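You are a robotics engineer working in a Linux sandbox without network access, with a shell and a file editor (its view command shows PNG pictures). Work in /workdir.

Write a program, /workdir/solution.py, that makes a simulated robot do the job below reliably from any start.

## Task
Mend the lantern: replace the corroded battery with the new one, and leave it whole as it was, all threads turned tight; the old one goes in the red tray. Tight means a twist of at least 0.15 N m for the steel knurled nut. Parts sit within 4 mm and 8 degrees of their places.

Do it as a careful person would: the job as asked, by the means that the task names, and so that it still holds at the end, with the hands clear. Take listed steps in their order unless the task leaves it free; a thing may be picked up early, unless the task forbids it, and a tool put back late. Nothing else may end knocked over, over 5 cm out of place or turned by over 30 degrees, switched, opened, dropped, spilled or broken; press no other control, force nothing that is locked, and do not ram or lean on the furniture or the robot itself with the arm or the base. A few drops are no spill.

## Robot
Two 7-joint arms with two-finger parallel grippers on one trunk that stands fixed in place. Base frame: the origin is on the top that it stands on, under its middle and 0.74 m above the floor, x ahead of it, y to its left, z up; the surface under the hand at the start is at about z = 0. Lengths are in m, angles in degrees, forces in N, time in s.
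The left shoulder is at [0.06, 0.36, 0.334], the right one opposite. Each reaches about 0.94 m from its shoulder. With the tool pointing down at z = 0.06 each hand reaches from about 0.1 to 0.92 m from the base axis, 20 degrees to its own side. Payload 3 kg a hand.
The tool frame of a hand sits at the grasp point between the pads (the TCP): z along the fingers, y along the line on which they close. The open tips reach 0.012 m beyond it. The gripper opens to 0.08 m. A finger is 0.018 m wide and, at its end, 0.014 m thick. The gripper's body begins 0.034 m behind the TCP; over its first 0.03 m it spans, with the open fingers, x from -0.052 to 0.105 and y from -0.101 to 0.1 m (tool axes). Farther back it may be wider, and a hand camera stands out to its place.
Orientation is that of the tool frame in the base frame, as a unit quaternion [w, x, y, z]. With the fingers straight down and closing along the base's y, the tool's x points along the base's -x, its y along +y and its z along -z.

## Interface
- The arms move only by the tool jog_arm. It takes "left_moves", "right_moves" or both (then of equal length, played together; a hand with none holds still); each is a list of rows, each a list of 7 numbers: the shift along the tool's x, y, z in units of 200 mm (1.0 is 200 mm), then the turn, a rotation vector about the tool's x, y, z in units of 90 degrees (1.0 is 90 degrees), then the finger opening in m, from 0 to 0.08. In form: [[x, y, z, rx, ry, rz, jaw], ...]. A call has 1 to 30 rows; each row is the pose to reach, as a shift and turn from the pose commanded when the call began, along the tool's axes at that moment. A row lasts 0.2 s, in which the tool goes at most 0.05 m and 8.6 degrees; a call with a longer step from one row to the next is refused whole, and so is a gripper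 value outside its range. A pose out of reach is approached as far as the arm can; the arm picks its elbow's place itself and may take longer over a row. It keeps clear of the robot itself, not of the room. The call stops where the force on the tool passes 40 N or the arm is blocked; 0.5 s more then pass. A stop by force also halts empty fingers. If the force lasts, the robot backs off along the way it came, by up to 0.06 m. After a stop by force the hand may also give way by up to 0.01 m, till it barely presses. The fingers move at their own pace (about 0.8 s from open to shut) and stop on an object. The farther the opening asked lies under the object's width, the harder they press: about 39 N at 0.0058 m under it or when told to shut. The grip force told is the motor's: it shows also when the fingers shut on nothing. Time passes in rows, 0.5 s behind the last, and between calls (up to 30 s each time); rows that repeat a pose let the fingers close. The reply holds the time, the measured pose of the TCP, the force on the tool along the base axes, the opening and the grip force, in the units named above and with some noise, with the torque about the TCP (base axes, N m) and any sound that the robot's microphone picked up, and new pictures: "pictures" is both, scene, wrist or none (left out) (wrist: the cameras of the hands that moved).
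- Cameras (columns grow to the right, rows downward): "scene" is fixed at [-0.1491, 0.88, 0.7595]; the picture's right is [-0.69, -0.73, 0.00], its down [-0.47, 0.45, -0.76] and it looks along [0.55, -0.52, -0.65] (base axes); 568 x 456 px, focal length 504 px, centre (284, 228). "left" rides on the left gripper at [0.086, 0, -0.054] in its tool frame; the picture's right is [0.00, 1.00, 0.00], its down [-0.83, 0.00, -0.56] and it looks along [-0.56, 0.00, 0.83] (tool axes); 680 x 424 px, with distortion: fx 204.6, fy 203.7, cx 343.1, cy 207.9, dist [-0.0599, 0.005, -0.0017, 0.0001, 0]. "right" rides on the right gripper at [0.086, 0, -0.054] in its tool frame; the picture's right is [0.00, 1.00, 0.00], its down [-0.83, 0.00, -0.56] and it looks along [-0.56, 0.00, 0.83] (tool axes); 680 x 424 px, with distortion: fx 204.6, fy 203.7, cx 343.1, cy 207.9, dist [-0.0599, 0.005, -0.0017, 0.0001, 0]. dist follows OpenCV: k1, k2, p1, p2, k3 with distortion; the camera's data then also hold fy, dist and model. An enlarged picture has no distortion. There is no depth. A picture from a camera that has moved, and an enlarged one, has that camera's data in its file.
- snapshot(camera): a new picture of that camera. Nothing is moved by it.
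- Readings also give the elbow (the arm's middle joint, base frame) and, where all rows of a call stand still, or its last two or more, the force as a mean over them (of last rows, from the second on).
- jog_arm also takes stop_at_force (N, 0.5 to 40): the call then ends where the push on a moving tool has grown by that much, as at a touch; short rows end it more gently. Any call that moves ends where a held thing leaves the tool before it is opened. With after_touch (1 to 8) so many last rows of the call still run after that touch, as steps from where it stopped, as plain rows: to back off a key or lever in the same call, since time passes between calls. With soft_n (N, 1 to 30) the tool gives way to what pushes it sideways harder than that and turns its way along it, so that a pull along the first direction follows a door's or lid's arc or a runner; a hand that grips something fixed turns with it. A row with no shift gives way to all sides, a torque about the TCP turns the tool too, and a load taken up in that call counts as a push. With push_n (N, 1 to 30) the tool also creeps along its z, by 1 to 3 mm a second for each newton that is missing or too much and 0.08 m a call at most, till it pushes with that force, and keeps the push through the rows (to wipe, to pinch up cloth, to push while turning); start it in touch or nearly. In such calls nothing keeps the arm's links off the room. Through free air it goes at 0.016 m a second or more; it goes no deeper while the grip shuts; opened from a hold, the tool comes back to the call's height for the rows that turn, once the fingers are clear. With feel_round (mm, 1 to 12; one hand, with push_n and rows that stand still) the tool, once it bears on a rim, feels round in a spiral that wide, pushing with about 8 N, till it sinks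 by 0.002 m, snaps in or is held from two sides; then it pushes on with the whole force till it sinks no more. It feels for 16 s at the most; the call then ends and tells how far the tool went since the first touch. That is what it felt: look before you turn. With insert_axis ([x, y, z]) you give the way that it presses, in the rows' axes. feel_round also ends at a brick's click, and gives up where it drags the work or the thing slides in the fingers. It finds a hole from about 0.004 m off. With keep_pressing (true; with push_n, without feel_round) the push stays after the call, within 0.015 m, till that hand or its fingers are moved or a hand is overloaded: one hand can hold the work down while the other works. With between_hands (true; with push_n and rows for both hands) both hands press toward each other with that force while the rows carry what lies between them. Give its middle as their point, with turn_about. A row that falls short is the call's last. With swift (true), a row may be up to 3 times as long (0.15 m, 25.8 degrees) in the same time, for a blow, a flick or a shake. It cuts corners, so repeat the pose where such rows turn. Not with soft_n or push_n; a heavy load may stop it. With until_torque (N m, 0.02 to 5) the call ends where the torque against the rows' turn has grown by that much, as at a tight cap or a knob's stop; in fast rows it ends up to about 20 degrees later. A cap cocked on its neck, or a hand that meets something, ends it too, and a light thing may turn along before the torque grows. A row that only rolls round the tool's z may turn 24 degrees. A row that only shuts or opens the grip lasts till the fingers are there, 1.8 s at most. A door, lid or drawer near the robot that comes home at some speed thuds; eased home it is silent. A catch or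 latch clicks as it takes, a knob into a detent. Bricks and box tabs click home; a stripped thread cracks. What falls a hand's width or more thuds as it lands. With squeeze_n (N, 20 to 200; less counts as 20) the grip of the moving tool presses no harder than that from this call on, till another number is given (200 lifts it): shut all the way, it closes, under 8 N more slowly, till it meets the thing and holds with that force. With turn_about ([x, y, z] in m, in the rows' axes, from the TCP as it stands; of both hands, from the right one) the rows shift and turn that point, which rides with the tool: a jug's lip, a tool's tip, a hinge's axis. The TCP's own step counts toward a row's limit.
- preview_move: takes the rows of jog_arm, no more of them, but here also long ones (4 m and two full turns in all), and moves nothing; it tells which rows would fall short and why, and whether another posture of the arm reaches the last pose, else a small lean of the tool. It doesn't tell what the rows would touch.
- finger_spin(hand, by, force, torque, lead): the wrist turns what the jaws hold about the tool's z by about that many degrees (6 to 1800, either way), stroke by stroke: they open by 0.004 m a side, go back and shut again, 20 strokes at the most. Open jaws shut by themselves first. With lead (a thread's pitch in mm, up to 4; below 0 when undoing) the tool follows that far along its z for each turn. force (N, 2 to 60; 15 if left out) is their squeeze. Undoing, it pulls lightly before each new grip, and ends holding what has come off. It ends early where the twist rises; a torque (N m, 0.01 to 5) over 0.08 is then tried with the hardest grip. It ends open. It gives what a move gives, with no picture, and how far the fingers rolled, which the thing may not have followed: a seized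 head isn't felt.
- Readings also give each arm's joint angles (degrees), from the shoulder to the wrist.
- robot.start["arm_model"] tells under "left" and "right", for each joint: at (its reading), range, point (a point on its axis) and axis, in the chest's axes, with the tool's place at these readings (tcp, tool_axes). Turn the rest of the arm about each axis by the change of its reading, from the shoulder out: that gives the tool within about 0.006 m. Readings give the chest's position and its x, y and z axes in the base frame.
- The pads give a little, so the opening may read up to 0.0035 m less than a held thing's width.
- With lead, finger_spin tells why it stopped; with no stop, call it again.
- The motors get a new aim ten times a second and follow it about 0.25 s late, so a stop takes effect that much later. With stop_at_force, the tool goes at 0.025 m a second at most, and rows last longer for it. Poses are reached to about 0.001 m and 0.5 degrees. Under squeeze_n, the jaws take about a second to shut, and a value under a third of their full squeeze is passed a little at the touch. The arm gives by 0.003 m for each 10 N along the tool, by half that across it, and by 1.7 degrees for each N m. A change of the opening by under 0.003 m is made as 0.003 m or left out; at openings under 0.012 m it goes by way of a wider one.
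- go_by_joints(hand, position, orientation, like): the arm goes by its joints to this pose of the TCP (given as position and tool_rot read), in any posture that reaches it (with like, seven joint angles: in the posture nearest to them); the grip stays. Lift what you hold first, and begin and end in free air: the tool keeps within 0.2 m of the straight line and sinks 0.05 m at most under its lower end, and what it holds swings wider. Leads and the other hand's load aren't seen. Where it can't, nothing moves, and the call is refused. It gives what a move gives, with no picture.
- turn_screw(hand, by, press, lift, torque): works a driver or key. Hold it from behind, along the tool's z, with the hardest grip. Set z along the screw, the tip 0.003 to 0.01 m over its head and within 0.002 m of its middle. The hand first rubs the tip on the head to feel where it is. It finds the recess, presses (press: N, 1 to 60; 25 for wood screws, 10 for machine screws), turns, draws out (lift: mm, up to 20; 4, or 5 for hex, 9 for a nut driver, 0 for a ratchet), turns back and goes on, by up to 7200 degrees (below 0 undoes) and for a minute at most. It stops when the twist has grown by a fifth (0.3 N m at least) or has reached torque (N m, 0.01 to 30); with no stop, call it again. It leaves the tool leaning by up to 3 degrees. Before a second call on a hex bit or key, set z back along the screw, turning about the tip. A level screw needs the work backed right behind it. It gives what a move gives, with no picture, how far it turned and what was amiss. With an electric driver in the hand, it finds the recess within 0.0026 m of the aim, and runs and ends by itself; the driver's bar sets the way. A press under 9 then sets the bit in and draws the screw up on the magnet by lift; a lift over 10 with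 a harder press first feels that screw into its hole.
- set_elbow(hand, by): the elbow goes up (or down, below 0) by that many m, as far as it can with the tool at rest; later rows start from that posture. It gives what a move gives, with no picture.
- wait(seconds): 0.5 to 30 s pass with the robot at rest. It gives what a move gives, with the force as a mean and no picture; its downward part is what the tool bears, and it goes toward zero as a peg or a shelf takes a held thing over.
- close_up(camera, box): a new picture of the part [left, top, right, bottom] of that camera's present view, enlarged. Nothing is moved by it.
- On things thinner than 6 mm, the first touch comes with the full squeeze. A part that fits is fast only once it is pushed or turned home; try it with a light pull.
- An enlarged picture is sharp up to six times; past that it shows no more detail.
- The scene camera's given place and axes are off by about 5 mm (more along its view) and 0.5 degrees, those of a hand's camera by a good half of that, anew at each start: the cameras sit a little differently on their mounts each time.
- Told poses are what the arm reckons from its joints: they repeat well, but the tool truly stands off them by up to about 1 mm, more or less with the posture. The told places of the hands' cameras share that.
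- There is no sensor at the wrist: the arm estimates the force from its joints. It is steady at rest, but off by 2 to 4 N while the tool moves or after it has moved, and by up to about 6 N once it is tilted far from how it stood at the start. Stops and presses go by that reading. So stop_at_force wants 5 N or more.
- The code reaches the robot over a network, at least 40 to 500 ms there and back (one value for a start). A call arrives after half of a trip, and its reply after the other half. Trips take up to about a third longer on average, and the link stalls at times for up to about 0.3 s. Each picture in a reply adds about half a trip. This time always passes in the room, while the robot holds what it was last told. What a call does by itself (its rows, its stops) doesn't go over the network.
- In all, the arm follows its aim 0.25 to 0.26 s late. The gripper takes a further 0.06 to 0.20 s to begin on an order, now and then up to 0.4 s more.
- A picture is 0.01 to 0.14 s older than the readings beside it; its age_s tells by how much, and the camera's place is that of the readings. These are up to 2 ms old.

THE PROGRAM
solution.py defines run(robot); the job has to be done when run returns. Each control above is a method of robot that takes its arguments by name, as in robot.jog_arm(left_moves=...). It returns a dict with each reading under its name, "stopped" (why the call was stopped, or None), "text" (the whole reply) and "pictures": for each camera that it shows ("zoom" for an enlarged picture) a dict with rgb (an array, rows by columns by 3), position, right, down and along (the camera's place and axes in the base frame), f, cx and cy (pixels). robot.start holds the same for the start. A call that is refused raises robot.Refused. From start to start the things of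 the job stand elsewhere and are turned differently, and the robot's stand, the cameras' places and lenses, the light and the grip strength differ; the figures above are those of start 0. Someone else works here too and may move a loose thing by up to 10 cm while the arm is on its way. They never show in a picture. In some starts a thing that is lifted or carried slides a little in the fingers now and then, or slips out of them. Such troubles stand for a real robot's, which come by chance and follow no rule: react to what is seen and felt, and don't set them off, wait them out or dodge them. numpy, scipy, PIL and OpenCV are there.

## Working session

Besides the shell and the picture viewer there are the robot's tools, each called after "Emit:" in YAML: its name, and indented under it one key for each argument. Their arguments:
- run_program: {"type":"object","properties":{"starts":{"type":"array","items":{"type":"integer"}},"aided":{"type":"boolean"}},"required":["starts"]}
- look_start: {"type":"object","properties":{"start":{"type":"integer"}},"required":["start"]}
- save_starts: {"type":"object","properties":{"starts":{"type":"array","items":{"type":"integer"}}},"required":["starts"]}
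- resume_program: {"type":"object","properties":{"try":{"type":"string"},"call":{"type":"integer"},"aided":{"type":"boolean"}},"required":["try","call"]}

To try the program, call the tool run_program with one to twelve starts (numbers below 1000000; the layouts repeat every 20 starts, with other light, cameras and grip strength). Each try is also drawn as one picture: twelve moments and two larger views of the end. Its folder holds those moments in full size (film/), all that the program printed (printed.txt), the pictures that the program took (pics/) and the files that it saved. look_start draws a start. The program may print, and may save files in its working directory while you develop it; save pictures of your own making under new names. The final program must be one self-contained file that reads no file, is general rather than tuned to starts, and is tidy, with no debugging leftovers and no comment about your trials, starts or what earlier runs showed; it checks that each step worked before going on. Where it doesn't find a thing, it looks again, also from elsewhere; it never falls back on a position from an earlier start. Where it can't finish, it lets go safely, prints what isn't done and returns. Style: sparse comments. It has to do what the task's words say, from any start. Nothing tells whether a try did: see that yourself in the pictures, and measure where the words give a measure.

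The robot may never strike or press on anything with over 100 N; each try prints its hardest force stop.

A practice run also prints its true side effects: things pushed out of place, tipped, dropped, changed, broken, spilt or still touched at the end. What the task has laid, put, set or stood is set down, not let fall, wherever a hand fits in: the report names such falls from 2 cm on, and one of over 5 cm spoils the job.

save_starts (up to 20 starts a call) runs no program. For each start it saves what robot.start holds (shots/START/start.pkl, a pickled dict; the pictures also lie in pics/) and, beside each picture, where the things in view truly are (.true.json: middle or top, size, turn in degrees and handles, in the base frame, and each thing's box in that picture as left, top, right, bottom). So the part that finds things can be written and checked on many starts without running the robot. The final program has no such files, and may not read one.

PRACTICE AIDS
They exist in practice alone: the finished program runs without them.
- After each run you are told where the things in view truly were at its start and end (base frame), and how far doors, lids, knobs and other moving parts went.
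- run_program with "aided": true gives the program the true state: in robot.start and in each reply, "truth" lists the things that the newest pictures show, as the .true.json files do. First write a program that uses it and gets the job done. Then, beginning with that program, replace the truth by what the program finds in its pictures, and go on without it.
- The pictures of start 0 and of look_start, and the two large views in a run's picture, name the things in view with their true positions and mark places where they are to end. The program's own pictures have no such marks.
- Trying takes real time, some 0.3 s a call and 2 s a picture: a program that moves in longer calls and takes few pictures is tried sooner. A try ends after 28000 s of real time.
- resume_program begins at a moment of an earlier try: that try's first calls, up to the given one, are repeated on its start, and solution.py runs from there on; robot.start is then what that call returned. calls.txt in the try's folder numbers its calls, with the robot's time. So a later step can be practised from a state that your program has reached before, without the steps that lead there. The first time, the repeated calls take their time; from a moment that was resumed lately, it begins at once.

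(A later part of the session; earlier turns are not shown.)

```bash
cd /workdir && cat src/x14.py; cat src/x13.py; cat src/job.py
```

```text
import base64, zlib
BLOB = pickle.loads(zlib.decompress(base64.b64decode('eJzt3Q24HHV9L/CQNzCtoAUVlSrPk6slSGJCXkiAsMHQLhJIAStQJTcekiUnmOSEk3MgAlqsDRju0UBZioVr9TZiQW0uF2lFHntPRCl9CghCKZZHWnlRFBSw9e2hWLqzeyaZs2d2d/bl7OzJfj4PP7Jnd2Z25j//787M7s7s5VOv+8EBk4o+nD9iaNqWgZ7+gXxwc/8tA32bN+fW5lcOTR3IbR3In/PXkydNGli/MXfs4XPnzJ2xIXf+wOrNfVvWD6zv23Ts4e+fO+foJUuOOarw2IJF8xYE/85fuHj+qtJwA319G1b39w0Uh5sbPFj437yRWyPDBP/19a/JFYeZNzLMqIcH+vovHMxFpjEvOsDF69cO9BbnbXHpjnX96zeHkyxMsXTnBX3rNw0c3rNp3YbclsKUZi8MJjV74eI5Swr/zFswZ2FhvhYVliX46+g5i446/JjFwczMXjJnycjz5Dac13dxMGphmouWLCku6aK5i4N/Fy5atGpG//p1vWUts3D+ktKsLlq4uDR8ONjohpk7b0zTlAYb1TZzo22z5/HRjTM70jqlQaLNU7qnvH1K95Y10PyFcworc17x/8cELbFkQbE9jg6e5Zi5QXstODpom9LYYeMUprf4mOJsHL2w2CkWzVu0eNWMNb25LQOHR9ommM+5c48uzXCxaeYvmBcO17O1OAvvD1tj7twFpUU6KhxxQaSpjirrW6tW5Qs9t9Bf89lJI4ZeParX5lflj8hmHp5z8g//6refyWYev/Lax6//xTuymX9+fs1br3rVlNzI4OE6Kg4eTmrvjcyLZfeE44UrrfQ0X/3zwA1jJ5AbOnB0Bx/9PJk/ueSJ7K5DLo0MH+nv+Wzm9tLjQweVdfr8nucceu2Yrl98jt2HjDzH7tO2zA9kd88euWfZ2unnB7K7Z80vPbTsPVeM3DPzvsD94XwUV3lxesN3D5/8R/f+6bHZzKNvOOfJN+aOymaePOxLB8x7+48Kyzg6FqU2eWLZys/d/PX3ZjO3fuekBw++5cjCiDOWbt756Iw9w49q+8zp55320E9veblq2x84OjEVVtre4Q8qS9DoEYbHtv5vRPIUaf7XlIcq0v6/NTZaxadZduKXRxp3TqlNs8sOO7/UysvODps7nJVlZ3x25MbvltbWnlnZuwYy97zw6dtmH3hWdvjB/lsP/+aNn89mnvraw+/bdmW+0DCjw1daY0cuevK5w5bPzl6+p0Uf6Xn6l7lf/6/C2t0bwmDY4uTD5s4cOzLenmYpTi28d+xqqR6dXG7ogM3r1wwM9hee68OF2AYdq7gVOmDP7A69ftPgxs0fmrN6TV9/bs7GwQ0D63v6+3s+lB/6zdX9uTV9m7YM9A+uGchfmx+aVhwyP7T/prWlQa7Nr5i0Lb98v/PyV+bPzB+xYr8VU7ble48emrZ24EObc8Eok89fnN/+8dKjU4b2Oz6/cuXKU14pKP5vxaSB/Hnblx/6mksWffGEs+/N3FBcr49n3nTGY2++rOexTL7w8NC04srI987rXRA8W++i6HOdUBj7njvv+MT0F38vU1rmFzMjfw8Xx566tu/iTVVGXrXx7v+67dJnM7OXH/bck4uOHF73yDMXvOMXT4w8dc+Gvk3rqowdDv3OTTv3+9q0M4dHplZ66v3Oz2eXrb+22KeGJq/ZWvhr8MJSx5285kPBYy8XO2ehkYp/XVTsmIU5Xr8lbnGnlZ7ziOuvPqjQXLuGLz1kV/aJSwYyq/f/1hvPeOz9w6UleFMm7AWlJdjYtza3IT80vb9n7fqewo1pPetyq7cUMvRXn/j9fztu7fuGpvSvO2/ss512c+G/ySumXJnvPW5o8uC86Eq8LG4lvmv30a+eBAAAAAAAAAAAAAAAAAAAAAAAAAAAAAAAAAAAAAAAAAAAAAAAAAAAAAAAAAAAAAAAAAAAAAAAAAAAAAAAAAAAAAAAAAAAAAAAAAAAAAAAAAAAAAAAAAAAAAAAAAAAAAAAAAAAAAAAAAAAAAAAAAAAAAAAAAAAAAAAAAAAAAAAAAAAAAAAAAAAAAAAAAAAAAAAAAAAAAAAAAAAAAAAAAAAAAAAAAAAAAAAAAAAAAAAAAAAAAAAAAAAAAAAAAAAAAAAAAAAAAAAAAAAAAAAAAAAAAAAAAAAAAAAAAAAAAAAAAAAAAAAAAAAAAAAAAAAAA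AAAAAAAAAAAAAAAAAAAAAAAAAAAAAAAAAAAAAAAAAAAAAAAAAAAAAAAAAAAAAAAAAAAAAAAAAAAAAAAAAAAAAAAAAAAAAAAAAAAAAAAAAAAAAAAAAAAAAAAAAAAAAAAAAAAAAAAAAAAAAAAAAAAAAAAAAAAAAAAAAAAAAAAAAAAAAAAAAAAAAAAAAAAAAAAAAAAAAAAAAAAAAAAAAAAAAAAAAAAAAAAAAAAAAAAAAAAAAAAAAAAAAAAAAAAAAAAAAAAAAAAAAAAAAAAAAAAAAAAAAAAAAAAAAAAAAAAAAAAAAAAAAAAAAAAAAAAAAAAAAAAAAAAAAAAAAAAAAAAAAAAAAAAAAAAAAAAAAAAAAAAAAAAAAAAAAAAAAAAAAAAAAAAAAAAAAAAAAAAAAAAAAAAAAAAAAAAAAAAAAAAAAAAAAAAAAAAAAAAAAAAAAAAAAAAAAAAAAAAAAAAAAAAAAAAAAAAAAAAAAAAAAAAAAAAAAAAAAAAAAAAAAAAAAAAAAAAAAAAAAAAAAAAAAAAAAAAAAAAAAAAAAAAAAAAAAAAAAAAAAAAAAAAAAAAAAAAAAAAAAAAAAAAAAAAAAAAAAAAAAAAAAAAAAAAAAAAAAAAAAAAAAAAAAAAAAAAAAAAAAAAAAAAAAAAAAAAAAAAAAAAAAAAAAAAAAAAAAAAAAAAAAAAAAAAAAAAAAAAAAAAAAAAAAAAAAAAAAAAAAAAAAAAAAAAAAAAAAAAAAAAAAAAAAAAAAAAAAAAAAAAAAAAAAAAAAAAAAAAAAAAAAAAAAAAAAAAAAAANBprsu/unQjP5A/b3DL0Kt6+jeu3ti3Nrch/+H8EUNTN+TOHyjemtwzkF+VPyK7++AnsrsOueSJ7O7TNgX/7MruPurFnY/OWHphdtna/c894ud37cjunlUc5OTssvd8/Izntr3ljuzumd8NHjk3NzStv2fTulwwqeLU1l5efPbCuKUbueK95+weuXfkRq7ysMsOnTRyb67msLuXhfee/4HIvRccPnLvqpEpFOZyc9/6TQPhXGZ23VFajExhOTcXFjYbNl8uwcPD//jg9z9w4vZjsplHrnrsqz//w9uzmW8+e8rQ6079VOnhu+/+58VX/OGKwtiv+5stz365N5u5/4ufee+NSw8oTfze0y54/Vt+/6Js5rtDz0z5v1/5UeHhv/jY02/b9YNEDz88b8fdUz/al808vu3FvvUnrctmhh96678//cmrCgs5tWfr+i3hMoazvPfG8IvRhfjbeb/67NWzv5fNvPC9f33o49/aXNYEz737jD++5drfzGZu+6+7N5770l9nh78XLOHq/Utj37tk93M/eemkbOb5P172lcsXbCrc03PwspWfu6X08POPbjn05dNPLrTF9b94xwXPPJLN/OPau351zO1/WXr471+7YGqhxQrPXWjlQlNnM0cuevK5w5bPLj338luOnPveo3uyw28q3ZvNhHOeG5q+ZcP6tbniUm4vyQ1NGVizOV9qnXf++KxHHvhipHU+9eQbc+94+Bu5oVcN9PVtWN2zNbenhcL2yGb2PM/IM5dmo/zZ99xTWohwLvcMt6d9c4OFVKxf11sMWu9FxV594pfnB7LL5pSCk112WJips68s3dg9qdjZlmaXnfGZUu6W/e7WYkfM9W7t7Hz1frQ8WcPVk1Xh4d39tx7+zRs/nx1+OFiPX/hWYY1+5OpXrv8fA6WH73nh07fNPvCs7PCDF9/wwdNv/fds5qE3H3DD5MG3lR7+13Ov+fbK4+7PZi4+J1jr/1SIzgNfCNKT6OEnMpf95JreLdnMrd/+yhsKQxTmpjAvNz31B4XFu6piqDKjQvXk9s/+zpl/UOgTzwZZmf7LssW79xtBSG7KZr7xtYfft+3KfCE+3znpwYNvObI09vdLy5rNPLPrB0E6s5nP3jvrf/7Fm19VGvsHh33pgHlvL7wgPD3yLMOPnPKzFwsTGBn7H1asum/NTwtjby69fA//3ovTP3HHnfeUxj7n2oGvXfCRl7KZY8d0195rI2nqva7UGoUw3/z190Za44bP/P+L/uH2Jbne68fk55RwkiNPUnrGU8bk59hoyqvM0ODgYPCKvaWU1d55vQtWTNqW7110Zf7M/BEr9lsxpfDHcUOTz1+c3/7x0n1TejMrV6485ZWC4v9WTCps/rYvP/SALx32vrXHPZq5/77AdzPh+gi2jjHTXTHlinzv3duXn3z19Gu//uGrH8y8bvjk7OM/fH7PeCN/D4ePj9x9edm/I17MBM9TmGTsEhSe59CpZx04+7ZPP5B5ZOuP3j7vgKczL9/y04dOO29zplPmr7z9Hr3kkF3ZJ+6sOX+fHHn+w8rm7w0j83f96Pkb42fBSnzlhbrn721Xvv5fvvXLL3fM/B1z51mXPP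izxzI33PI727cef3fmtt/4o+984fydNedv43XXLX/hz+4bzv/9KfNf/b+fz9z38vo7T//1PcMvzxra9o3+ZzL9/d/PHXrLQ5nHXvmPv332S09l3vz648/8yjVPZ/7zwIP/3wdv/bPjF5z+wF/2feyHw7Xm78KlMx7dufnxzK39vdf85LKnEucj7D+V2ifp47Xm79Rjtp/4ge9/J/Or9zx1043ffLrj5q+8/20J4nHJQMf0v8/PP/vbd370gcxPzv2PnpunJW+/7MzVz570L89l/vPsL/7pu6/4t+FwvJdKf2dOHnm80vy9NGr+ckP7b+wb3DSQW5tfsf+KySumXJkfmla8J2bWpyd9cZ/72l/fdOlH5rx7+O/e/tRN03773ZmNN9/6fP7O8zLH/9bVU5/Nrhz+2NZ3Xvbaz2QzF97/2Jr5X72oODNDU9f0bIl72snb8hecuN+kSduXv+Zzm5de9an/syOztbAyFz7wydJ403tzxV26sWNes+LxK0qzvKDGLL/r9p/tN2nGozOPb23tXNpZ1erlG/+ade6OE1pRaS+HamelnbOJm7lW5U32Oreq71rV5/77Tl26467BDsjZ3mrl8jUrjbwlzV3abUNz0s5ZJ2Yuzbwl3dal3UY0Lu2cyZxtXbdJO2cTLXPtyFuS3KXdRjQn7axNlLx1UubkbmJLO28TJXPtzJtt3b4t7bzJnMx1I3krkTnaqdvzFpC5ie/zN550XLQq3Z+kxnteZU7mJqpG8tQJmQvIW+fkTeZqG6+stTNzgW7MW6jTcidz1e0rmQt0Y94CMjdxjHfe2p25ULdkLSRzE8e+mrlAt+QtIHMTx76cuah9MWdRMjdxdEvm9nXV+ni7c1drXtJuq7TJ3L5jImQu7TbqBDK37+iEbZ1tXLx25Ezm2i/tzNV6/m7JXLvzJXPpSjN38laSdt5krr2SbGts48ZX2nmTufZrZ+6SPJe8yVw3SJoFeWuttLMmc+lKmol6s1fPdNNug3ZLO2syl656sjFelXYbtFvaWZO59Mlbe6WdNZnrHLLWHmlnTeY6i7yNv7SzJnOdR97GV9pZk7nOJWvjJ+28yVznk7PWSTtrMkc3SjtvMkc3STtrMkc3SjtvMkc3STtrMke3STtrMkc3SjtvMkc3STtrMkc3SjtvMkc3STtrMke3STtrMke3STtrnZ65GY/urPndwdL3C3fWGGbn8Ummxb4v7ax1cub25mRnxUwlG2ZmzWHoHmlnbaJkbsddP6+ZucrDzKw5DN0j7ayFVb69CPfD9lb0vvZtK5Jsm+oZxr4laWctrB13DS4t9MdRdf99p+75t7zKh0u7HSGptLMW2c4t/fEZd8T+vmJ4/6xzd4yquGGjj6fdtlBJ2nkLKshVuyrt9oa089buzMkenaBTMnf/ffe1rdJuc6hmX8yc3NGpOmE7tyv7xLhUrWVv3WcFM31WQGLtyly7cpY0c76HQlpkzvdQaK9Oylyhz7a0ai2776GQhk7JXKvzliRzkIaJkLk73jLthEYq7baFStqRufLc1cpcozmTOSaKTtvOyRzdYjwyl+QzuSSZm3XuQXVV2m0JaUny+UCtzNWbN5mjmyX5XK6ZzN3w52+MrbSXG9IS5irITnm+Kr1nmSRz0XwF59ftvT3zeOe60s3CvAW3wzzV+mytVubCfAXf/Sjfvo1c80Hm6FpB5n58xuITggrzFDdcXOZqvYcZbiu9X8lEF/0OYXlFvwvlN6Yhubg8hRV3TaDo4+E0yq/hlebyQKcrvxZXktq7rSvlS+YgudI2bPT1tILr4gVV6dp38ZnbKXOQQNy1JYOSORgf4TatUtXKXNx1mdNeJuhkcddqjctcpfdROj1z8ddsH99Ke5npbOXXTm48c52bt2rvzY5HyR3VJN3Oxe1blmcu7WUpVylzjbxXW1+ll7lKrwNpzQ9jVcpasvdQOntfKi5zcRmp9D5SI5Xm982qLaMcdo5qfafWukt73mtJK3NpvQ5VWsa49TlR1uG+al89Rmk0c7Xey61WaWUuXM4kryXR3LV7Ptm3tTJzce81lVea+5a1Mld+bG47x3hoZt+ykW2czNHtqp8XMT7vWabVj5PuWzqeYzzNKPuezL782Vx0+WQO2qOebbm8QeuFufI5OQAAADBROO8O2qeZz/rkEupX6TOyaudv1DoPp1ImZZRuF2Sj2nWewu9Bxp2z2Mj5VY1uP2d04DnH0IhSJip/L7rSOQpJrgtVbzbryaltZ2eYEblurOvyJJP0XKDwGhnlVW2cpOc6NJrPRrebabd5J0rjujztWKZWTCfoh+V/Ryu8P9qva02zVq7CCn9zPa4ayWTSbI73dtPrcGPXS2/FOS71rpdKw1WfTu15qdXHavXRuH5dua2T5yruN9ej1Ugmk2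a0nnMEG81mN79f28rrfyStdmd8PHJVa18wrq3rzVWt33+OViPZTJrTZradregHtfLY7sy0QiPXHqjU7pXWRdzvHyTdn2lFNZOpZvYFo+3caK521Pg9zB2R36itN5Ot3n6O135ttTymlZtmJN0XaVU1kulGMl9PNXN8VWubFbZzo7mq9huXlX73st5MtnK72Yr1nySbYe7SzE6jku5/tKranfF6qpljrErbrLCdm8lW3O+n16pGs1lPRtPYZpZnL83sNCrpfkerqlI/TvreQSPHK/VUs8dXzWyzauWo/LfSk1Qz2WzXfm09+Yxmb6JmLq7t4toyrp2Tro/w30JbndDs+wVpV5JlbiZbtTJU2J9qqJrNZju2nUlyGc1d2tlpVL3HC0kryFdctapfp1nNbq9qZatWfi49ZE7D1Ww+08plee4qvT88ETRyrBBf8RmLq2b7dFz/rue4p3z8xl5T6mufVufqx2csrlnn7nhX7P3tyGez2824HJZv89LOTqMaOUYotWnyjCWpZvt1o8vR6qrUn8YjV0GmqlXheKdY1YZJkt1ms9nofm15/sq3eWlnp1FJ27HVGUtWe7efSft8o8c7rapqr9/jmatKtXTG2aOq0nC1nqfZbDayzayVu7Sz06hom6WTq8arFcc7SfpSeZ8Kb5f3s2jm4vaZ25Wr8tqV7RlVtYavls1W5DNJNivtN0Rzl3Z2GpV2blpd0fUX/J00T7X6UdKqlrmg2pWr8nrrtg/GVrVxmsllo/u11bIXzV3auWlU2vlIo5rZniSpoH9Uew8ujVyFteOuwYpVa9zxzGZcDqPZi9vmpZ2dRqXd/zul6u371XJQK3OlGttPw/vGM1dBTZp0edWqNX4z2ayWz/L8VdrmhblLOzuNqvY5WrdX0A+if9eThaBda33OW6vvjmeu7njLtqpVa/xWZ7Pe3AWVdnYalXa/nuhVKQth5qp9r6JWnx3vXF249KqaVWsaSfKZJJdx2au1r5l2dhoV7gOl3Xf3pQr6UrDvE/cZ7thzfWpnI65/h7ebzVXSZRqvfMZlL+k2L+3sNCrc/xmPvjfyvbjw767LdfBaFuat0jkM9WxzGq12L3c92YxmL26bF5e70mdaE/d4rvzYvt72DfpUeDvoQ2n3806qWpmLfE8+lWykWdHsxW3zqh3nTfTPCqLHF6X2OGhPu0TfX4nufzaQzaV7pzPYVbmMZm5W5XM0U5/PNKp8u5dkXzP6OWfa2WlGeM5Y+G+931cOy3ZubAWvTwnPj059XtOouNxV2tcs3ydLOzeNijuuD7Zv0fx4j6XxCvrGSFtWveZA2vOZdkWzF7+vOfo94ImcuWrXKKh1HpxKVkkyJ3eV9zWrXWNmIkpyXQrbueZq5Fh5T7YqXdsq7fnslApzV/0zlolrVo1rYUWvmeCzvMYqaMPSa1ft6wqmPa+dUrWuWZN2bpoxK+G16MqzV+kzgkqfyXX7vlN55mZUuYZq2vOadiW5LljauWlGret8hteMDI/xyq8XlPb6mSgVtF2YuRkVrk0sc3tes2tefzTt3DQjSeaiFb0GZJi9tNfTRKlS+82smLlopT2vKVXiawCnnZtm1Dq+KK/y7V5029cB66zTa1TmZlT4jZrxzFz5+UeVzlOI+550K75LVmH8ul7395XMzUjwWxphf4lmLy5/HdC3O7JK70mdunRHld+ciVbS6ZZfqynu2jCVrkURnqcbPV837ry+SudPVDqPodL3PYO/o595x72XmyR3aeemGdWO5WtVefbK85d2H+/ECjO3N1szK1bc6/usyLFNpetOx10nNHpNwbh8hufHxF1LJu7aFXH5jDuPsNK5RyP31bWPFa20c9OM8mOLSscb1Y5Dyl+fwr4hd6Mr0uYVf0tmbPbG/sZe9DUv+toX3e+fVfa+Q7Vrw8ddwzfuWodx11VLms3yfNZ677bWfld70jE+ah3LJ624dirLYOp9vhPy1ioz9vym9Njfl46uj0p9uHz/ZFbM9rM8n+XZrHQd0mrXPRw5963hfauwWt2e7VTrmKL+il/P3fT9pvD1Pu11GxWXzfJtaILXzUTbzkr7tiPn4LTg9X1i/s5jVOtzt3PMeoyuy7Qz0WiVX8M67rqaE/1aHYHyfNazTxN3fB/5DmHN/tINeQtUO45vruJfS9POTlxV2mdK8vsWYZ+atY98fpREpXUdt76TvEdbT6W97K3S6rzFT7fUZu3dzyu9j5Pk9xqr/SZapeOKSsdOaa7LTtTIa/W+nrl2at22adQxYuLvMIQ1+vs1o18rkmpkHKpL+npOcvXkKm4bkuR95nAbVO3zjrTbAdolkqeE+xXJXvOq7d+2fykBAGiHcN8y7fmAbhF9jyTteYFuUP7eZNrzQ2Osu4kj7jOBtOeJ0ZJ+lpP2fJ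LMddNHbuQH8ucNzvlvkVaVVQ==')))
FORCED = []
_dr = Job.dragging
def _dr2(self, part):
    if False:
        FORCED.append(part); keep = self.in_reach; self.in_reach = lambda part: []
        d = _dr(self, part); del self.in_reach
    else: d = _dr(self, part)
    if d: tr('    drag', d[0].p, 'lean %.0f' % np.degrees(lean_of(d[0].R)), d[1].p, 'to', (d[1] @ part.pose).p, '%.1f' % part.pose.yaw)
    return d
Job.dragging = _dr2
def _run(robot):
    now = robot.start; robot.start = BLOB['start']
    job = Job(robot); job.arm.read(robot.wait(seconds=0.5)); job.arm.aim = job.arm.tool; job.arm.jaw = 0.04
    job.lens.mount, job.lens.cast = BLOB['mount'], BLOB['cast']
    for p, q in zip(job.parts, BLOB['poses']): p.pose = Pose(*q)
    job.mounted = [job.parts[i] for i in BLOB['mounted']]
    for nut in job.nuts: nut.slack = THREAD
    b = Bench.__new__(Bench); b.cells = grid(job.arm.shoulder[:2] + [0.3, 0.0], (0.36, 0.55), b.CELL, 0.0); b.height = BLOB['height']; job.bench = b
    job.patience = 9; job.home = standing(0.264, 0.411, 0, -98)
    for step in job.steps()[-4:]: job.persist(*step[1:])


import base64, zlib
BLOB = pickle.loads(zlib.decompress(base64.b64decode('eJzt3Qu8HHVhL/CQEB5RCliuAiKC9AMJSsghIYRHshHQpQS4Au2VK3AxjwMnGHJCcsJLqYg3It6DMbCIopeisSKWgt5SBaV3AxUpL6tCRBQLCRR5CtimVyyfend2d5I5m9nd2XN2djY53++HP2d3Z2Zn5j/zm/+8dnLZttdu2GFM2aWFiYPjlw3MXTpQCF5uv2ygf8mS3gWFkwa3Hei9aKBw2l1jx4wZWHhe7xH7TJk8ZcKi3rMHzlrSv2zhwML+xUfsc/qUydOmHHroe0rdpk09fHrwd+phh087s9LfQH//orOW9g+U+5sSdCz9r6f6qtpP8F//0vmlrz/9oCmTD3nPPqX/99T0MNC/9PzlveG3lHqYMjXax4ULFwz0lSdvxpRDKh+ds3ThkvB7N072uf0LFw/sM3fxOYt6lwWj6+mZfHjp66ZOnzyj/K2lNz3TplenoTQvh02ZXJqzg3oOmRzOUO+ief0XVqZ0yvTyVE6deujhwd/pU6fPOHPC0oXn9NVUz6GHzij3UKql6gDTp4U91tZP8LVTeqpVVHkT9hqppk1VWaqpSPehtTRlYzVXehhaSZXPamup8mlNNZWqJ1hqhwU1Mm1yqeIPnzZ5WlAtQeVMnxF0nFaa/3A8YRWVpu3ww3rKs3HIoeXFNb0nmJ35fb3LBvaJVFF5Pqf0VGd4yiGVSpp2SNjr3IvKk3F6uN5MmTKtMmPvCYedFlmp3lOzqp15ZqG0IpdW30J+TNXgTkNW4sKZhYn53OP/+p33feWBu/O5J97Vt+Oj1+6ez/38uLe+ut1Vd/ZWew+XVbn38Ks2vci9WvNJOFy44MrDFe//YuD6fPHO6otNvf/R0LV96HiKN9xx8osr9r4j0n9k3S/kc7df8cad+331y4M716z+kdnedbMQlMex5oCHAg/n1xx9dlm++FL1k9nz3l/95OmpZfnZJ99YmaA1Eyv9hNNRXuyVebztyAUf2uuWHfK5tR+f951bL/1v+dwzH/7mgnt+N6M0j0MDUqn6desvn/3dy6blc7dM33Xati/MKQ14xTW/uu7f372x//i6L35g3ok/fe3mNzbVffjJxgGHVH7MQqsuhd7BnWtSVGeATbX/pkiqItW/S22wIvX/ls3jVR7N7KOr3z67p7pSzN41rO4PhuvL78J+Tg5fHHtCdQG8KRK8So3ef8TVq8efun+++OOe/Z+/6NH/zOeeXvFq/8Jj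zylVzND8VZbYntPXv7jXMQfliwdWX+TWzv90b+G2/1pauptCGPRb/vqwunNHVHvfWC3lbws/3TwSjaPT2zu4w5KF8weWLy2N69JSbIMVq9wo7bBxcgffunj5eUsunnzW/P6lvZPPW75oYOHcpUvnXlwYfPNZS3vn9y9eNrB0+fyBwjWFwfHlPguD2y9eUOnlmsKcMSsKx2wzr3BF4ZTCxDnbzBm3otB3yOD4BQMXL+kNBhl79ozClZ+udB03uM1RhZNOOun4P5SU/zdnzEBh3pXH7L7++Wv/z5vPfzR3xH7Hf/STBz+RK1yx4kOP3PXLXKHUeXB8eWEU+nr6pgVj65seHdes0tBzD/nzKQfefGquMs+v5g46Zq8X10/fszL0tgv6L1zcYOAxq/7iP45Y8kLu4MWrt7lr/CnFXe/73h1Xbbe+Ouq5i/oXn9Ng6LDvyiQcU6x+W7E89DZnF/KzF15TXu8Gx86/qPRu+fnlla/07uKg2xvl9a1USeV3F5S3DKUpXrgsbnbHV8Y58brP7XzJ9L++tfjR3W7Nr7tkIHfW9j/a4+RfnF4MZztcCypzcF7/gt5FhcHtls5dsHBu6cX4uef0nrWslK+7Jm64Z+UZkwbHLT1n3uZjO/Ebpf/Gzhl3RaHvyMGxy3uiC/FjcQvx6DWH7DQGAAAAAAAAAAAAAAAAAAAAAAAAAAAAAAAAAAAAAAAAAAAAAAAAAAAAAAAAAAAAAAAAAAAAAAAAAAAAAAAAAAAAAAAAAAAAAAAAAAAAAAAAAAAAAAAAAAAAAAAAAAAAAAAAAAAAAAAAAAAAAAAAAAAAAAAAAAAAAAAAAAAAAAAAAAAAAAAAAAAAAAAAAAAAAAAAAAAAAAAAAAAAAAAAAAAAAAAAAAAAAAAAAAAAAAAAAAAAAAAAAAAAAAAAAAAAAAAAAAAAAAAAAAAAAAAAAAAAAAAAAAAAAAAAAAAAAAAAAAAAAAAAAAAAAAAAAAAAAAAAAAAAAAAAAAAAAAAAAAAAAAAAAAAAAAAAAAAAAAAAAAAAAAAAAAAAAAAAAAAAAAAAAAAAAAAAAAAAAAAAAAAAAAAAAAAAAAAAAAAAAAAAAAAAAAAAAAAAAAAAAAAAAAAAAAAAAAAAAAAAAAAAAAAAAAAAAAAAAAAAAAAAAAAAAAAAAAAAAAAAAAAAAAAAAAAAAAAAAAAAAAAAAAAAAAAAAAAAAAAAAAAAAAAAAAAAAAAAAAAAAAAAAAAAAAAAAAAAAAAAAAAAAAAAAAAAAAAAAAAAAAAAAAAAAAAAAAAAAAAAAAAAAAAAAAAAAAAAAAAAAAAAAAAAAAAAAAAAAAAAAAAAAAAAAAAAAAAAAAAAAAAAAAAAAAAAAAAAAAAAAAAAAAAAAAAAAAAAAAAAAAAAAAAAAAAAAAAAAAAAAAAAAAAAAAAAAAAAAAAAAAAAAAAAAAAAAAAAAAAAAAAAAAAAAAAAAAAAAAAAAAAAAAAAAAAAAAAAAAAAAAAAAAAAAAAAAAAAAAAAAAAAAAAAAAAAAAAAAAAAAAAAAAAAAAAAAAAAAAAAAAAAAAAAAAAAAAAAAAAAAAAAAAAAAAAAAAAAAAAAAAAAAAAAAAAAAAAAAAAAAAAAAAAAAAAAAAAAAAAAAAAAAAAAAAAAAAAAAAAAAAAAAAAAAAAAAAAAAAAAAAAAAAAAAAAAAAAAAAAAAAAAAAAAAAAAAAAAAAAAAAAAAAAAAAAAAAAAAAAAAAAAAAAAAAAAAAAAAAAAAAAAAAAAAAAAAAAAAAAAAAAAAAAAAAAAAAAAoNtcu2inyovCQGHe8mWDO85det5Z5/Uv6F1UuLQwcXDbRb1nD5RfjZ07UDizMDG/5oC/nRrIrzl6/mMTZi75Wr740kOBh/Oz5+Vv3e2Sdcfli+vXlV/lZ5/8l2dM3HDPyvyaifeVO/UOjl86d/E5vcFXlb9twWXlsednV1/0lj89bU310+qL3vr9zt59TPXT3qb9rpkdfnr2hyOfnrtP9dMzq99Qmsol/QsXD4RTmbv1jpNfXLH3HflcMMerH5uQD6uvN0Hn4prtrrrje/ftms89Ovjrcbd99/l87seHPPDBmz51T6XzbfsedGHPynvzubWf2O5PfnXw2/O5R8qVdkblyx9d+q19fvClr+dzv3i253c3fm5yaegDTvmzD3+zN1Hnxzf897/98cdW5HNPvOPS4nEffyifu+fLF17/kQ98uzST2869aOGycB7DSd70ovhqdCYeOH7wv5zwhbPyuVdOvvzma960rqYK1q/55FsWX3dVPlf82Mur+pZ+K198/sbXd/zInYOVoR/81XX//u5znysNfeSCD+11yw754icH7jr3L17/ZaXzyxeNe/8TZy7IF+9f960rbzzglFJdnLr/2+7++7+qDn3+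8s/u+/lTS0O/d5/T1+x5WD534PT1L+51zEGVzsdX3uSLR1Rf5MIp7x3cbtmihQt6y3N5ZUXv4LiB+UsKdWrnpll/Pf2SnVf1Du440N+/6Ky5F/VurKGwPjaOPV98/6vlRVupggNrxp7PHRGZylw4leGnm+q3d3kpFQvP6SsHre+C8lp99NiVpZXgH/KzewqXBGHKz961vE5Mys/+4JcrcSv+v8pqUkpZ2POxJwWpu7W376LuzlffJ2qTVWycrDqd715577af6C+tqo8s2/2NDxz3tlJ0jvv4g1cfcWCl8/2HzfnhTa/ckC/++KCndnr7+Rfkcz8pr15/Vun8ZLiqznusPHg+98B9uzw46X/ckKjzunBVveXtvzh5jx9tn899b9J9F3/9795Umr3P1A1Vbkio1v/ku287bf0e+dzz1S8bOnv/9L4Zr0z72VfyuR9+/wv3rb/8vfncb0pz2/fLaqieqSQ5n3su+Put3+Zz1/3JwKmf/dcTK0M/u+KKa0qxy+eermSpVIm/feaznzn/n6tDP/7WK9499s2lofPBaB7LFz8w78SfvnbzG5WhZ1fe5IsnBsl48OrI6tp3TSRNfdfW1MYf/d8nv5Z7Np+bN/6ubVYvPri377ra/GwK7OzIGDd+ujE/4aibTtDy5cuDLfaySlb7evqmzRmzotA3/YrCKYWJc7aZM6705sjBsWfPKFz56cpn4/pyJ5100vF/KCn/b86YUvN35TG7n3bt8z+5fO3a3IZ3fn/s1J6ncpUxfO6uoHWM+d454z5V6Lv3ymOO+7t3vLjf3T9fn9v3nY/ueNETz+fC5Ti58r54W7X7mDq+EUzEH17JBeMpfWXsHJTGs/tPjv39Gce+9HDukSmX7vm/Fj2T+/3Nr/30xHlLcs2mb7vDt3/pbds+lSvsdNnH3nH7ixun4/OV98Udqt3rTd/vE07fOdsuvu2bT/0i96c7T/3GDUdumt9m0/eja37w0m9ueq54/YmXnv187zMbh/ti5X3xwWr3etP3RsLpu+8759733L1rcw8fcEf/z074x8TT9+LrX7p6wwXP5bY5fdWdgzdumr5xlffFF6rd603fH5LW35pnfnjl6sdz6+5d8/qztz+bePreO3Xtsev/8Erxmj//6osX/tPyjfV0beV97uhq93rTV/Fq0+k7fdKT+x7xD0/kJqxelf/wpc8knr5dzv+3U1e9/kpu4f8889y9//RrG4f7SOV9cddq95HW389/eO6K/lPX5l6+89Bfv3b0i7lLnt+/Z4dbBpvm4+ovfPuafRf9S+6d7/v2jpfe++vi+l0v/9C4Y75y1N7V96sq3YvP9OeeOvjcS4/a/ozdpu7/9VVH3TDjX/7j5lU33FVd/4rNpu9/v+vRr978z2tzNz21x3duPfip3LV/fGt+3SUDTafv8dMu2PMta9bnXls77l3zf7Np+7LLz8rviw9Uu9erv9//Z7L6e27tVz/z8uwf5R67asoVdy9Pvnx3+Pza9b9d8nJu/cdvK/z9Hz++cT17uvI+F3avN32/G7J8ewe3P69/+eKB3gWl7fmc7ecOji+/jZnu7SrTPeXw71/1ypOPbJPb/pmXj73/U8fnXjjohZ0Heg4t/s30v7z2B99fWrz9rved/+T4s3J3nvKPGy7ZcHp5PIPbzp+7LO5Lx1a+dJfj1l2y236fXJr7wYaJTzy9cFV54Q5u19db3lXbfLBVc371qUo7M61JO3P07f+2zZgJj+13VHvL6pndVdo9f+mXSWesnNWOkvV8KJ0sWedsy81cu/Ime91bGu9ytmblPRuOWnnP8i7I2abSzvkbqSzyljR3WdcNI5N1zroxc1nmLWlbl3UdMXxZ50zmtHWjTdY529Iy14m8Jcld1nXEyGSdtS0lb92UObnbsmWdty0lc53Mm7Zu65Z13mRO5kYjeauQOTpptOctIHNbh69/6dgj21HSnk6Zk7ktVbsy1unMBeSte/Imc82llbVOZi4wGvMW6rbcyVxjW0vmAqMxbwGZ23KknbdOZy40WrIWkrktx9aaucBoyVtA5rYcW3PmorbGnEXJ3JZjtGRua9doHe907ppNS9Z1lTWZ23psCZnLuo66gcxtPbqhrdPGba4TGZO5bGSduWbjHy2ZyyJjMpedLHMnbxVZ503mOitJW6ONS0/WWZO5bHQyd0nGNVryFsg6azKXnaRZkLf2yjprMpetpJloNXutfG/WddBpWWdN5rLVSjbSKlnXQadlnTWZy568dVbWWZO57iFrnZF11mSuu8hb+rLOmsx1H3lLV9ZZk7nuJWvpyTpvMtf95Ky9ss6bzDHaZJ03mWO0yTpvMsdok3XeZI7RJuu8yRyjTdZ5kzlGm6zzJnOMNlnnTeYYTbLOmswx2mSdNZljtMk6azLH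aJN11ro9c0nuG0xyf6F7EAllnbVuztyEx1YfFZb6/ex3VLL+mvfD6JB11raUzNXLSrJ+kuWS0SHrrHVz5gJJctJKP/YvyTprYVl5z4byOhn8baVkXX/QqqyzFpZJZ6ycWVtW3rN82CXreoVGss5bUF46+Y6ZnSpZ1zdknbdOZ0726Abdmrlb8+vK5eGHHtpYGuUo2l9tqe0n6zqHRjqVuUaZaWcJ5sk5GLpVJ9u5TmWuUk5oS1uX9F6VdoyL0aFTmauXjXD/Mo3SaL7bdR+Ka+K0KsvMpZm3VjLnPhQ6KavMNcvLpDN2nhWU67+4x6zSsdnMsNTrP9pPWJrNu/tQyEJWx3NJczOSknXdQpxuyVy78yZzdLNuOJ6Ly8wde4+fNZKSdb1CI1lnLi53Msdo0e7MJT1nmTRvwbmVj+42eWMJz7fIHFS0K3NhtpKWrOcbspL0GkGjfctW8yZzjGZJ8hbcqzU0c8s3a+tqMxVcuwvLhMdWz4y+D0rW8w1ZCTIVZKbede165/qbtXPVrB0V5LU2a+4JgcaGc84yOlyYy6znA4ar3vNJwtfhfU6e7QitqeZnZlCizxwJ9tfCEnav9FObudX+bXdIKJql2tI8c6tlDloUzVWjInPQHsH59aDUewZes8wNLTIHzTR7jmRcWxc9pyJz0Jpmz3rd2jIXvWYX3TcO/9Yrtd+R5PfjECfpvmXSzGU9P1HhdLX6vPaRlqznm+5Wm7dWjueGZq678haol7lG52rj5jHpcN2QOfnvfkmO45plLut5qCcuc0nyNvKSTZ00mkftcXeJy1Wz5Zb1NCeRNHNJr5ckv6bSfZnrxjZ5tIvfl9qyzxMMN3Mj+feCwvW58/O632bz2Oxaq8zRbp3OXLg+Z5O51ZvNX+08yRxpG8m+5Ugyl8U+gczRDRpdK0h6TNfK8V+W63HcfDXKnOM50jCh5pnmW/O1uXrbk0bbBpmDkUmyD22/EtJRrx3WxgEAAAAAAAAAwJavE/f8us8IKpI+26OV5zs3Gj76W/Nmz32u/T3A0G71n4fXydKp5cTWI/q7zHb8VrN5f+m3pfWetaMtpxtEn6sX91zZdpf2PE+r9XZ5uG32cJ49lPYy09Zu2cJnyXaqjOS5Pq22xyN9jtBwpy3N5dXod3HN23/7xt3gpZPvmNnJ0om2NHmbu/lzdEf6XUHu0lpWSX77Xa/tbXTM3WpW05q/0SL8d7wffuih2FL773036x7Xf/R9sG5GMxi+j7aFte+bfd5qiRtf7TTFfR7XX+1naS6rRs9HavQM7nr7CPWymfS8WKO8OudU38qaf7s7zVJaF2aF62a9jKdVOjXONJdV3L5ytJ1tVJq1062eIxvu+etWzm9trVkN/r37tEqQsdqStD3tthJsM5L0k+ayqm3PGrXV0W1NvTY6SWll/3o4bWvSzEb3q4eT2W7K7aQzdp7VvrJ5xmpLo/U1SYnLdly32s+G2zbX+/56Jd1lNTRr9XKWZH+/0f5A0tKOnDZrY0ea1UbtbJrLqpHrv7jHrGgpTdOs2s/qlSQZiyvDydXmbWg7txXtK2kuq7is1ctZo21HtLTS1ifZfx9uTlvJa9jet3qOu/Z5Z1nl7qO7TZ41nFKboyCrYUmau+j7kWSq2bahle3ISEuabV3csXC9nCWpy0bbtFb2BUaS06R5beUcWaO2tDZ7aS2rxstxxqzaUpuPZrmL5q1e7obXLm7aZ02SqySldh7iPosr0eGjf2tLmssqLmtJcpZsnyXZ9q3Z/kc7sjqc82PNchqXvTSXVSNnrDw60frfSt7qZW4k+6NxpVmeGpW4bU07Spr7l83atHo5q1dHjbYdw9k3GG5OW8lskvNZtVmsl7s0r6U20u71Pi5z7TgGTFpqtwmN8hFsb9pdgnlMa1m10qbVy1mS7UbSNn+kWW1X21qb1aTZS2s5NVNzj0jbsheXt05krlmJy0lpP6NpmTnhg4lKmplLsu8Yl7V625ro/DXajiRt45PuY7Qjs/VyGbffWi97aS2nZtJex7stc3ElXO/C981ydWt+bsOS1rKKZi3JvmO9Nj3ptiTJtijrrNZmsF724o790lpOzWzeXm12Dqitucs6X8Mtcdl654qPbFbSPG9Zew62WZuWJGfNth/RkqSdT5LTZlltltvaDMa1f0myl9ZyaibptWxl8xJkLHxdOh5P9bp4ZZ/1ss1Ko6wlyVl0exHMQ1yJ27bUlnZkNmlOm2Uv7jgwLntpLKckWriHJHq9I/P1vdtK9Bg+jeVUWXdWNC31slavjY5mKy7TtaVeLtPOaVz7ONLspbGckogeH7S2jg25z3ZW+Hc0ltpz2Gksp/Bc5fkzP9OwhNMUvA7W1eB1szYtzFM0u9HvDN83y3saeW2WvbhjwqTHemkspySC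dSR6LqzevcnNspf1ep9lqb0+lNZyCteV4UxjuB8c16bFZS3oN/p53Hc2y380s63ktTZ7Sdq9VrOXdebi7uUNpjV43eo9XbX3t2Wdh7RLp37PE70W3q5pj2vT4rrXy1xQwpwkHWeQpXp5rc1fO7LXKHdpLKckau/fi7v230rmRlPp5G/oau/76sT8NctbNHdJ8xZmrrbEtYnNsjfSY700llMScb8Jqb23KNzGRusoeu4//FtzbWFmpK433lOadU7aVRrdj5vGcor7veFwp722PWuUt3qZi7ZvzTIXPVZLMm2dyl4ayymJuOcWRO9fr3c/W5i5oL8wc9F7Wdp1ba8bS6PnNKR1f0O938plMf/RY6+0xtFsf7NZ9oK/QeaCv+F9+9F7ArPct5xU53k6tc8NqXcfaSvXu7eGcy1JfleSxnKKy3k3Zy5JmxYtYX7islfJyIqN445+f9wwSUqW51DiMhf+JjBufWr2u4rKPO0cU7LPy0hL0t9XprGcGj1PqVszlzR39fKWVsn6WkGS39pOqmkDo++DnIVZjH62adidZ23p5zAj94DX3T5Nyihznc5ds7xFc9Ysc9HrcO2ezugxa/SYNO1rOkkk+V17XPaiJdzfCtfP8LOghLkLum2JuYvmLekzAdJYTvXqflJkf2Qk85nk/GTSzLW6X9nJEj0HlcZySqKVZzLFPestbj0Mln/wd9Nxxwlt+b1QJ0u0HWm2Lco6c2HuRjrPSXNXr6SRt/D8SDvz1onnIjYynGcnNVvnovemxPxeMPM8tZq3VrdL7V5GSfb/I/shmdRZ7f1b9fprdV+yXZnrlt/xBJLmrFH2GrWJQzPd9ZkbcpyWdHvULZmL5i7JNbi0MteovySZq73POcn4a+9XC16H+8Cduoaa1IQR/rtRreawC3LVNG+ttvvRksYyanXfP4v6a6V9S9rOtWufslPXc5IaSd5WVp+VWy9/caULshVdTzY7TotO63C2OWkso+Eccyf57UG78xaXuzTPTYa/m2g1b1lnrvb50iMtzdbLrHNWL3Ot5KxRSWcZJdvPj76unMuJ/+1AvRKXz5Hea5I0c60et4X3nCTot2PXUFtbpu3IW/hvFDfOX9Y5C/dvo/uPte32cLcv4WftXj5J9yHqnOeq+zu1er9za2d9tzNztb8rH27euiNz+x2VTtl8Pe2GzG1aH1vPWZLS7uXT6rF19H0wn42e35Lmvl80c/Vy1krmorlr1l8W11BHqlGWRvI9WeSssh4O3X+Mb6OHs00Zft0kr8P6+w1JcpjkOWZp5q1RntMYd/X3BR29ntPNssjb0DLSnDUuadTZcPZ3o++D+a73XM+06j2as7jMJbkW0OJ+ZOK8yVw6JVjXNt9/TDcbaWq0v540h9Hng42sbkd+r0nS629JMvfw0OeDZXZNp1t1Km9xWct63kdi+MfRlc+65RxWGpkLc5f0/FLWy7LT2p+v2uPjDUPWt6znNw0jOf7MOmtJ8labs6T7lllez+lmreWp/rXnaKneV7bFZS3N6Yw7zuyG3DW7ryvJMVzccWjW11C7WVwdNt43Snq+YMvbf0zjukLzcVbqKaj3tJ+vUC9zca9r89Ysc2HZtA4lP77tdJ1nLVp3wxm+k+cL01Q5xsrmOlE0d+0q7bi+18o172jmhh67Rv/Wfr7l7AO1U23dZT09WQmWfTecs+6m3DXLW7RdCzPXLddzullcXWY9TVmIXDvLdB1oZ+bSbuNq9ydH67rTqmu3q74oDBTmLZ/8/wEixWqv')))
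< truncated lines 29-300 >
... = self.free_place(self.held, self.grip)
        self.set_down(*self.place)

    def lift(self, part, grip):
        self.approach(part, grip)
        self.take(part)
        self.place = part.pose, part.pose
        if grip is part.grip:
            self.sight(part)
        self.arm.go(self.arm.aim.raised(0.02), step=0.006)

    def square_up(self, part, grip):
        self.approach(part, grip)
        self.tried.append(self.goal)
        self.arm.grip(0.0)
        self.open()
        self.arm.go(self.arm.aim.backed(HOVER), step=0.02)

    def draw_out(self, part, tug, shift):
        self.arm.jaw, self.goal = tug.opening, tug
        self.travel(tug.backed(HOVER))
        if self.arm.go(tug.backed(0 if tug.opening else 0.008), step=0.004, stop_at_force=7):
            raise Trouble(f'the hand met something at the {part.name}')
        self.arm.grip(0.0)
        if not tug.opening:
            self.lower(tug)
            self.arm.go(self.arm.aim.raised(-0.003), pressing=True)
        self.arm.go(shift @ self.arm.aim, step=0.006, pressing=True)
        part.pose = shift @ part.pose
        self.arm.grip(tug.opening)
        self.arm.go(self.arm.aim.backed(HOVER), step=0.02)
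        self.check(part)

    def set_right(self, part):
        """Draw the part out, turn it or set it down anew, till it stands on the bench where the plain grip reaches it."""
        for _ in range(8):
            if drag := self.dragging(part):
                self.draw_out(part, *drag)
            grip, place = self.next_grip(part)
            if grip is part.grip:
                return
            if place:
                self.lift(part, grip)
                self.set_down(*place)
            else:
                self.square_up(part, grip)
            self.check(part)
        raise Trouble(f'the {part.name} does not come to stand')

    def pick_up(self, part):
        self.set_right(part)
        self.lift(part, part.grip)

    def shift(self, part):
        self.pick_up(part)
        self.park()

    def put_on(self, part):
        """Over the studs and down; where it catches on an edge, feel round for the way in."""
        def at(height, shift=np.zeros(3)):
            return self.seat(part).raised(height) @ Pose(shift) @ self.hold.inverse()

        clear = CLEAR - self.seat(part).p[2]
        self.travel(at(clear + 0.022) if part in self.nuts else at(clear) @ Pose([-0.045, 0, 0]))
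        self.see_hold()
        self.arm.go(at(clear))
        left = self.lower(at(0))
        for k, shift in enumerate([np.zeros(3), *PROBES]):
            if left < 0.0025:
                break
            self.arm.go(self.arm.aim.raised(0.003))
            if k == 0:
                self.see_hold()
            self.arm.go(at(self.arm.aim.p[2] - at(0).p[2], shift))
            left = self.lower(at(0, shift), 9)
        if abs(left) > 0.0035:
            raise Trouble(f'the {part.name} does not go home')
        part.pose = self.seat(part)
        self.mounted.append(part)

    def remove(self, part):
        fallen = self.fallen(0.05)
        if part in self.mounted:
            self.take_off(part, self.free_place)
        elif self.in_reach(part):
            self.set_right(part)
        for nut in fallen:
            self.check(nut)
            if self.in_reach(nut):
                self.set_right(nut)

    def discard(self, part):
        if part in self.mounted:
            self.take_off(part, self.tray_place)
        while not self.in_tray(part):
            self.pick_up(part)
            self.set_down(*self.tray_place(part, self.grip))

    def refit(self, part):
        if part in self.mounted and not self.seated(part):
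            self.remove(part)
        if part not in self.mounted:
            self.pick_up(part)
            self.put_on(part)
            self.open()
        else:
            self.approach(part, part.grip)
        if part in self.nuts:
            self.screw_on(part)
        self.let_go(part)
        if not self.seated(part):
            raise Trouble(f'the {part.name} is off its place')

    def fetch(self, nut):
        """Stand the lantern aside for as long as it takes to get a nut out from beside it."""
        self.check(nut)
        place = self.body.pose
        self.kept_free = [(self.whole, place)]
        self.persist(self.move_lantern, nut, True)
        with suppress(Trouble):
            self.persist(self.shift, nut)
        self.persist(self.return_lantern, place)

    def bare_hood(self):
        """Take the handle off again, for a nut that has fallen beside it."""
        while self.tight:
            self.persist(self.remove, self.tight.pop())
        self.persist(self.remove, self.handle)

    def refit_nuts(self):
        """A nut that lies out of reach comes last: by then the other holds the handle on."""
        while loose := [nut for nut in self.nuts[::-1] if nut not in self.tight]:
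            handy = [nut for nut in loose if nut in self.mounted or self.in_reach(nut)]
            if any(nut not in handy for nut in self.fallen()):
                self.bare_hood()
            elif self.tight and not handy:
                self.fetch(loose[0])
            if self.handle not in self.mounted:
                self.refit(self.handle)
            self.refit((handy or loose)[0])

    def free_hand(self):
        """Set down what the hand still holds, and leave the things."""
        part = self.held
        if part and part not in self.mounted:
            pose = self.arm.tool @ self.hold
            if part is self.body:
                self.put_lantern(standing(*pose.p[:2], 0, pose.yaw))
            else:
                part.pose = pose
            if not self.holding():
                self.missing.append(part)
            elif part is self.body:
                self.lower(part.pose @ self.hold.inverse())
            else:
                return self.park()
        self.held = None
        self.arm.go(self.arm.tool, pressing=True)
        self.arm.grip(max(self.arm.jaw, min(self.arm.width + 0.008, 0.08)))
        with suppress(Trouble):
            self.arm.go(self.arm.aim.backed(0.04), step=0.01)

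    def look_on_lantern(self, part):
        """A part may have fallen onto the studs, and may have knocked the lantern round."""
        for _ in range(2):
            self.arm.jaw, before = part.grip.opening, self.body.pose
            self.travel(self.seat(part).raised(HOVER).at_least(CLEAR - 0.05) @ part.grip)
            if self.see_on_studs(part):
                return self.mounted.append(part)
            self.examine(self.body, before)
            if np.all(before.apart(self.body.pose) < [0.002, 2]):
                return

    def recover(self):
        self.free_hand()
        self.arm.unwind(140)
        while self.missing:
            part = self.missing[0]
            if part in self.mounted:
                self.mounted.remove(part)
            if part not in (self.body, self.tray) and np.linalg.norm((part.pose.p - self.seat(part).p)[:2]) < 0.06:
                self.look_on_lantern(part)
            if part not in self.mounted:
                self.find(part)
            self.missing = [other for other in self.missing if other is not part]

    def persist(self, step, *args):
        for attempt in count():
            try:
                if attempt:
                    self.recover()
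                return step(*args)
            except (Trouble, self.robot.Refused) as trouble:
                self.tried += [self.goal] * bool(self.goal)
                self.goal, self.patience = None, self.patience - 1
                if attempt == 12 or self.patience <= 0:
                    raise Trouble(trouble)

    def give_up(self):
        """Leave nothing in the hand: what finds no place goes down where it is."""
        with suppress(Trouble, self.robot.Refused):
            self.free_hand()
        with suppress(Trouble, self.robot.Refused):
            if self.held:
                self.lower(Pose(self.arm.aim.p * [1, 1, 0], self.arm.aim.R))
        with suppress(Trouble, self.robot.Refused):
            self.held = None
            self.free_hand()
            self.rise()

    def steps(self):
        return [('clear the right arm away', self.clear_right_arm), ('find the things', self.survey),
                ('bring the lantern in reach', self.move_lantern, self.new), ('measure the lantern', self.calibrate),
                *[(f'take off the {part.name}', self.remove, part) for part in (*self.nuts, self.handle, self.hood, self.bridge)],
                ('put the corroded battery in the tray', self.discard, self.old),
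                *[(f'fit the {part.name}', self.refit, part) for part in (self.new, self.bridge, self.hood, self.handle)],
                ('fit and tighten the nuts', self.refit_nuts), ('stand the lantern back', self.return_lantern), ('lift the hand clear', self.rise)]


def run(robot):
    job = Job(robot)
    steps = job.steps()
    try:
        while steps:
            job.persist(*steps[0][1:])
            del steps[0]
    except Trouble as trouble:
        print(f'Stopped: {trouble}. Not done:', '; '.join(step[0] for step in steps))
        job.give_up()
```

```bash
cd /workdir && ./build.sh trace.py x14.py
```

```text
1870 solution.py
```

Emit:
resume_program:
  try: "052_start317"
  call: 303

```text
start 317: the program ran to its end; ended at 1240 s after 270 calls; force stops 0; side effects: none; picture: runs/056_start317/film.png
truly, at the start (base frame, m): orange lantern middle [0.241, 0.414, 0.074], turned -98.0 degrees; new battery middle [0.216, 0.307, 0.053], turned -78.0 degrees; lantern hood middle [0.264, 0.411, 0.101], turned -98.0 degrees; lantern handle middle [0.264, 0.411, 0.147], turned -98.0 degrees; steel knurled nut middle [0.27, 0.454, 0.138], turned -98.0 degrees; steel knurled nut middle [0.258, 0.369, 0.138], turned -98.0 degrees; scrap tray top [0.247, 0.627, 0.004], turned -61.0 degrees; leaflet middle [0.582, -0.12, 0.133], turned -90.0 degrees; long valve cover middle [0.398, 0.03, 0.007], turned -90.0 degrees; leaflet middle [0.567, 0.328, 0.133], turned -96.0 degrees; red tray middle [0.247, 0.627, 0.015], turned -61.0 degrees; red bolt carton middle [0.408, 0.284, 0.01], turned -98.0 degrees; rubber valve cap middle [0.283, 0.048, 0.006], turned -90.0 degrees; rubber valve cap middle [0.283, 0.094, 0.006], turned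 -90.0 degrees; refilled battery middle [0.298, -0.12, 0.058], turned -90.0 degrees; rubber valve cap middle [0.283, 0.002, 0.006], turned -90.0 degrees
truly, at the end (base frame, m): orange lantern middle [0.242, 0.414, 0.074], turned -98.0 degrees; lantern hood middle [0.264, 0.411, 0.101], turned -98.0 degrees; lantern handle middle [0.263, 0.411, 0.147], turned -98.0 degrees; steel knurled nut middle [0.27, 0.454, 0.138], turned 102.0 degrees; steel knurled nut middle [0.258, 0.368, 0.138], turned -56.0 degrees; corroded battery middle [0.246, 0.625, 0.057], turned -75.0 degrees; scrap tray top [0.247, 0.627, 0.004], turned -61.0 degrees; red bolt carton middle [0.408, 0.283, 0.01], turned -98.0 degrees; leaflet middle [0.567, 0.328, 0.133], turned -95.0 degrees; plate pack middle [0.371, -0.416, 0.06], turned -90.0 degrees; plate pack middle [0.371, -0.478, 0.06], turned -90.0 degrees; plate pack middle [0.265, -0.416, 0.06], turned -90.0 degrees; plate pack middle [0.265, -0.478, 0.06], turned -90.0 degrees; red tray middle [0.247, 0.627, 0.015], turned -61.0 degrees; drying board middle [0.318, -0.478, 0.01], turned -90.0 degrees
truly, parts that move: flat brown box inner wall turns from 90 (shut) to 0 (open) degrees: 0 at the start, 0 to 0 on the way, 0 at the end; flat brown box wall top turns from 90 (shut) to 0 (open) degrees: -0 at the start, -0 to -0 on the way, -0 at the end; flat brown box front wall turns from 90 (shut) to 0 (open) degrees: -0 at the start, -0 to -0 on the way, -0 at the end; flat brown box right front ear turns from 90 (shut) to 0 (open) degrees: -0 at the start, -0 to -0 on the way, -0 at the end; flat brown box left front ear turns from 90 (shut) to 0 (open) degrees: -0 at the start, -0 to -0 on the way, -0 at the end; flat brown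 box right side turns from 90 (shut) to 0 (open) degrees: -0 at the start, -0 to -0 on the way, -0 at the end; flat brown box left side turns from 90 (shut) to 0 (open) degrees: -0 at the start, -0 to -0 on the way, -0 at the end
!! #50 the handle is not where it was
t=1240 calls=270
```

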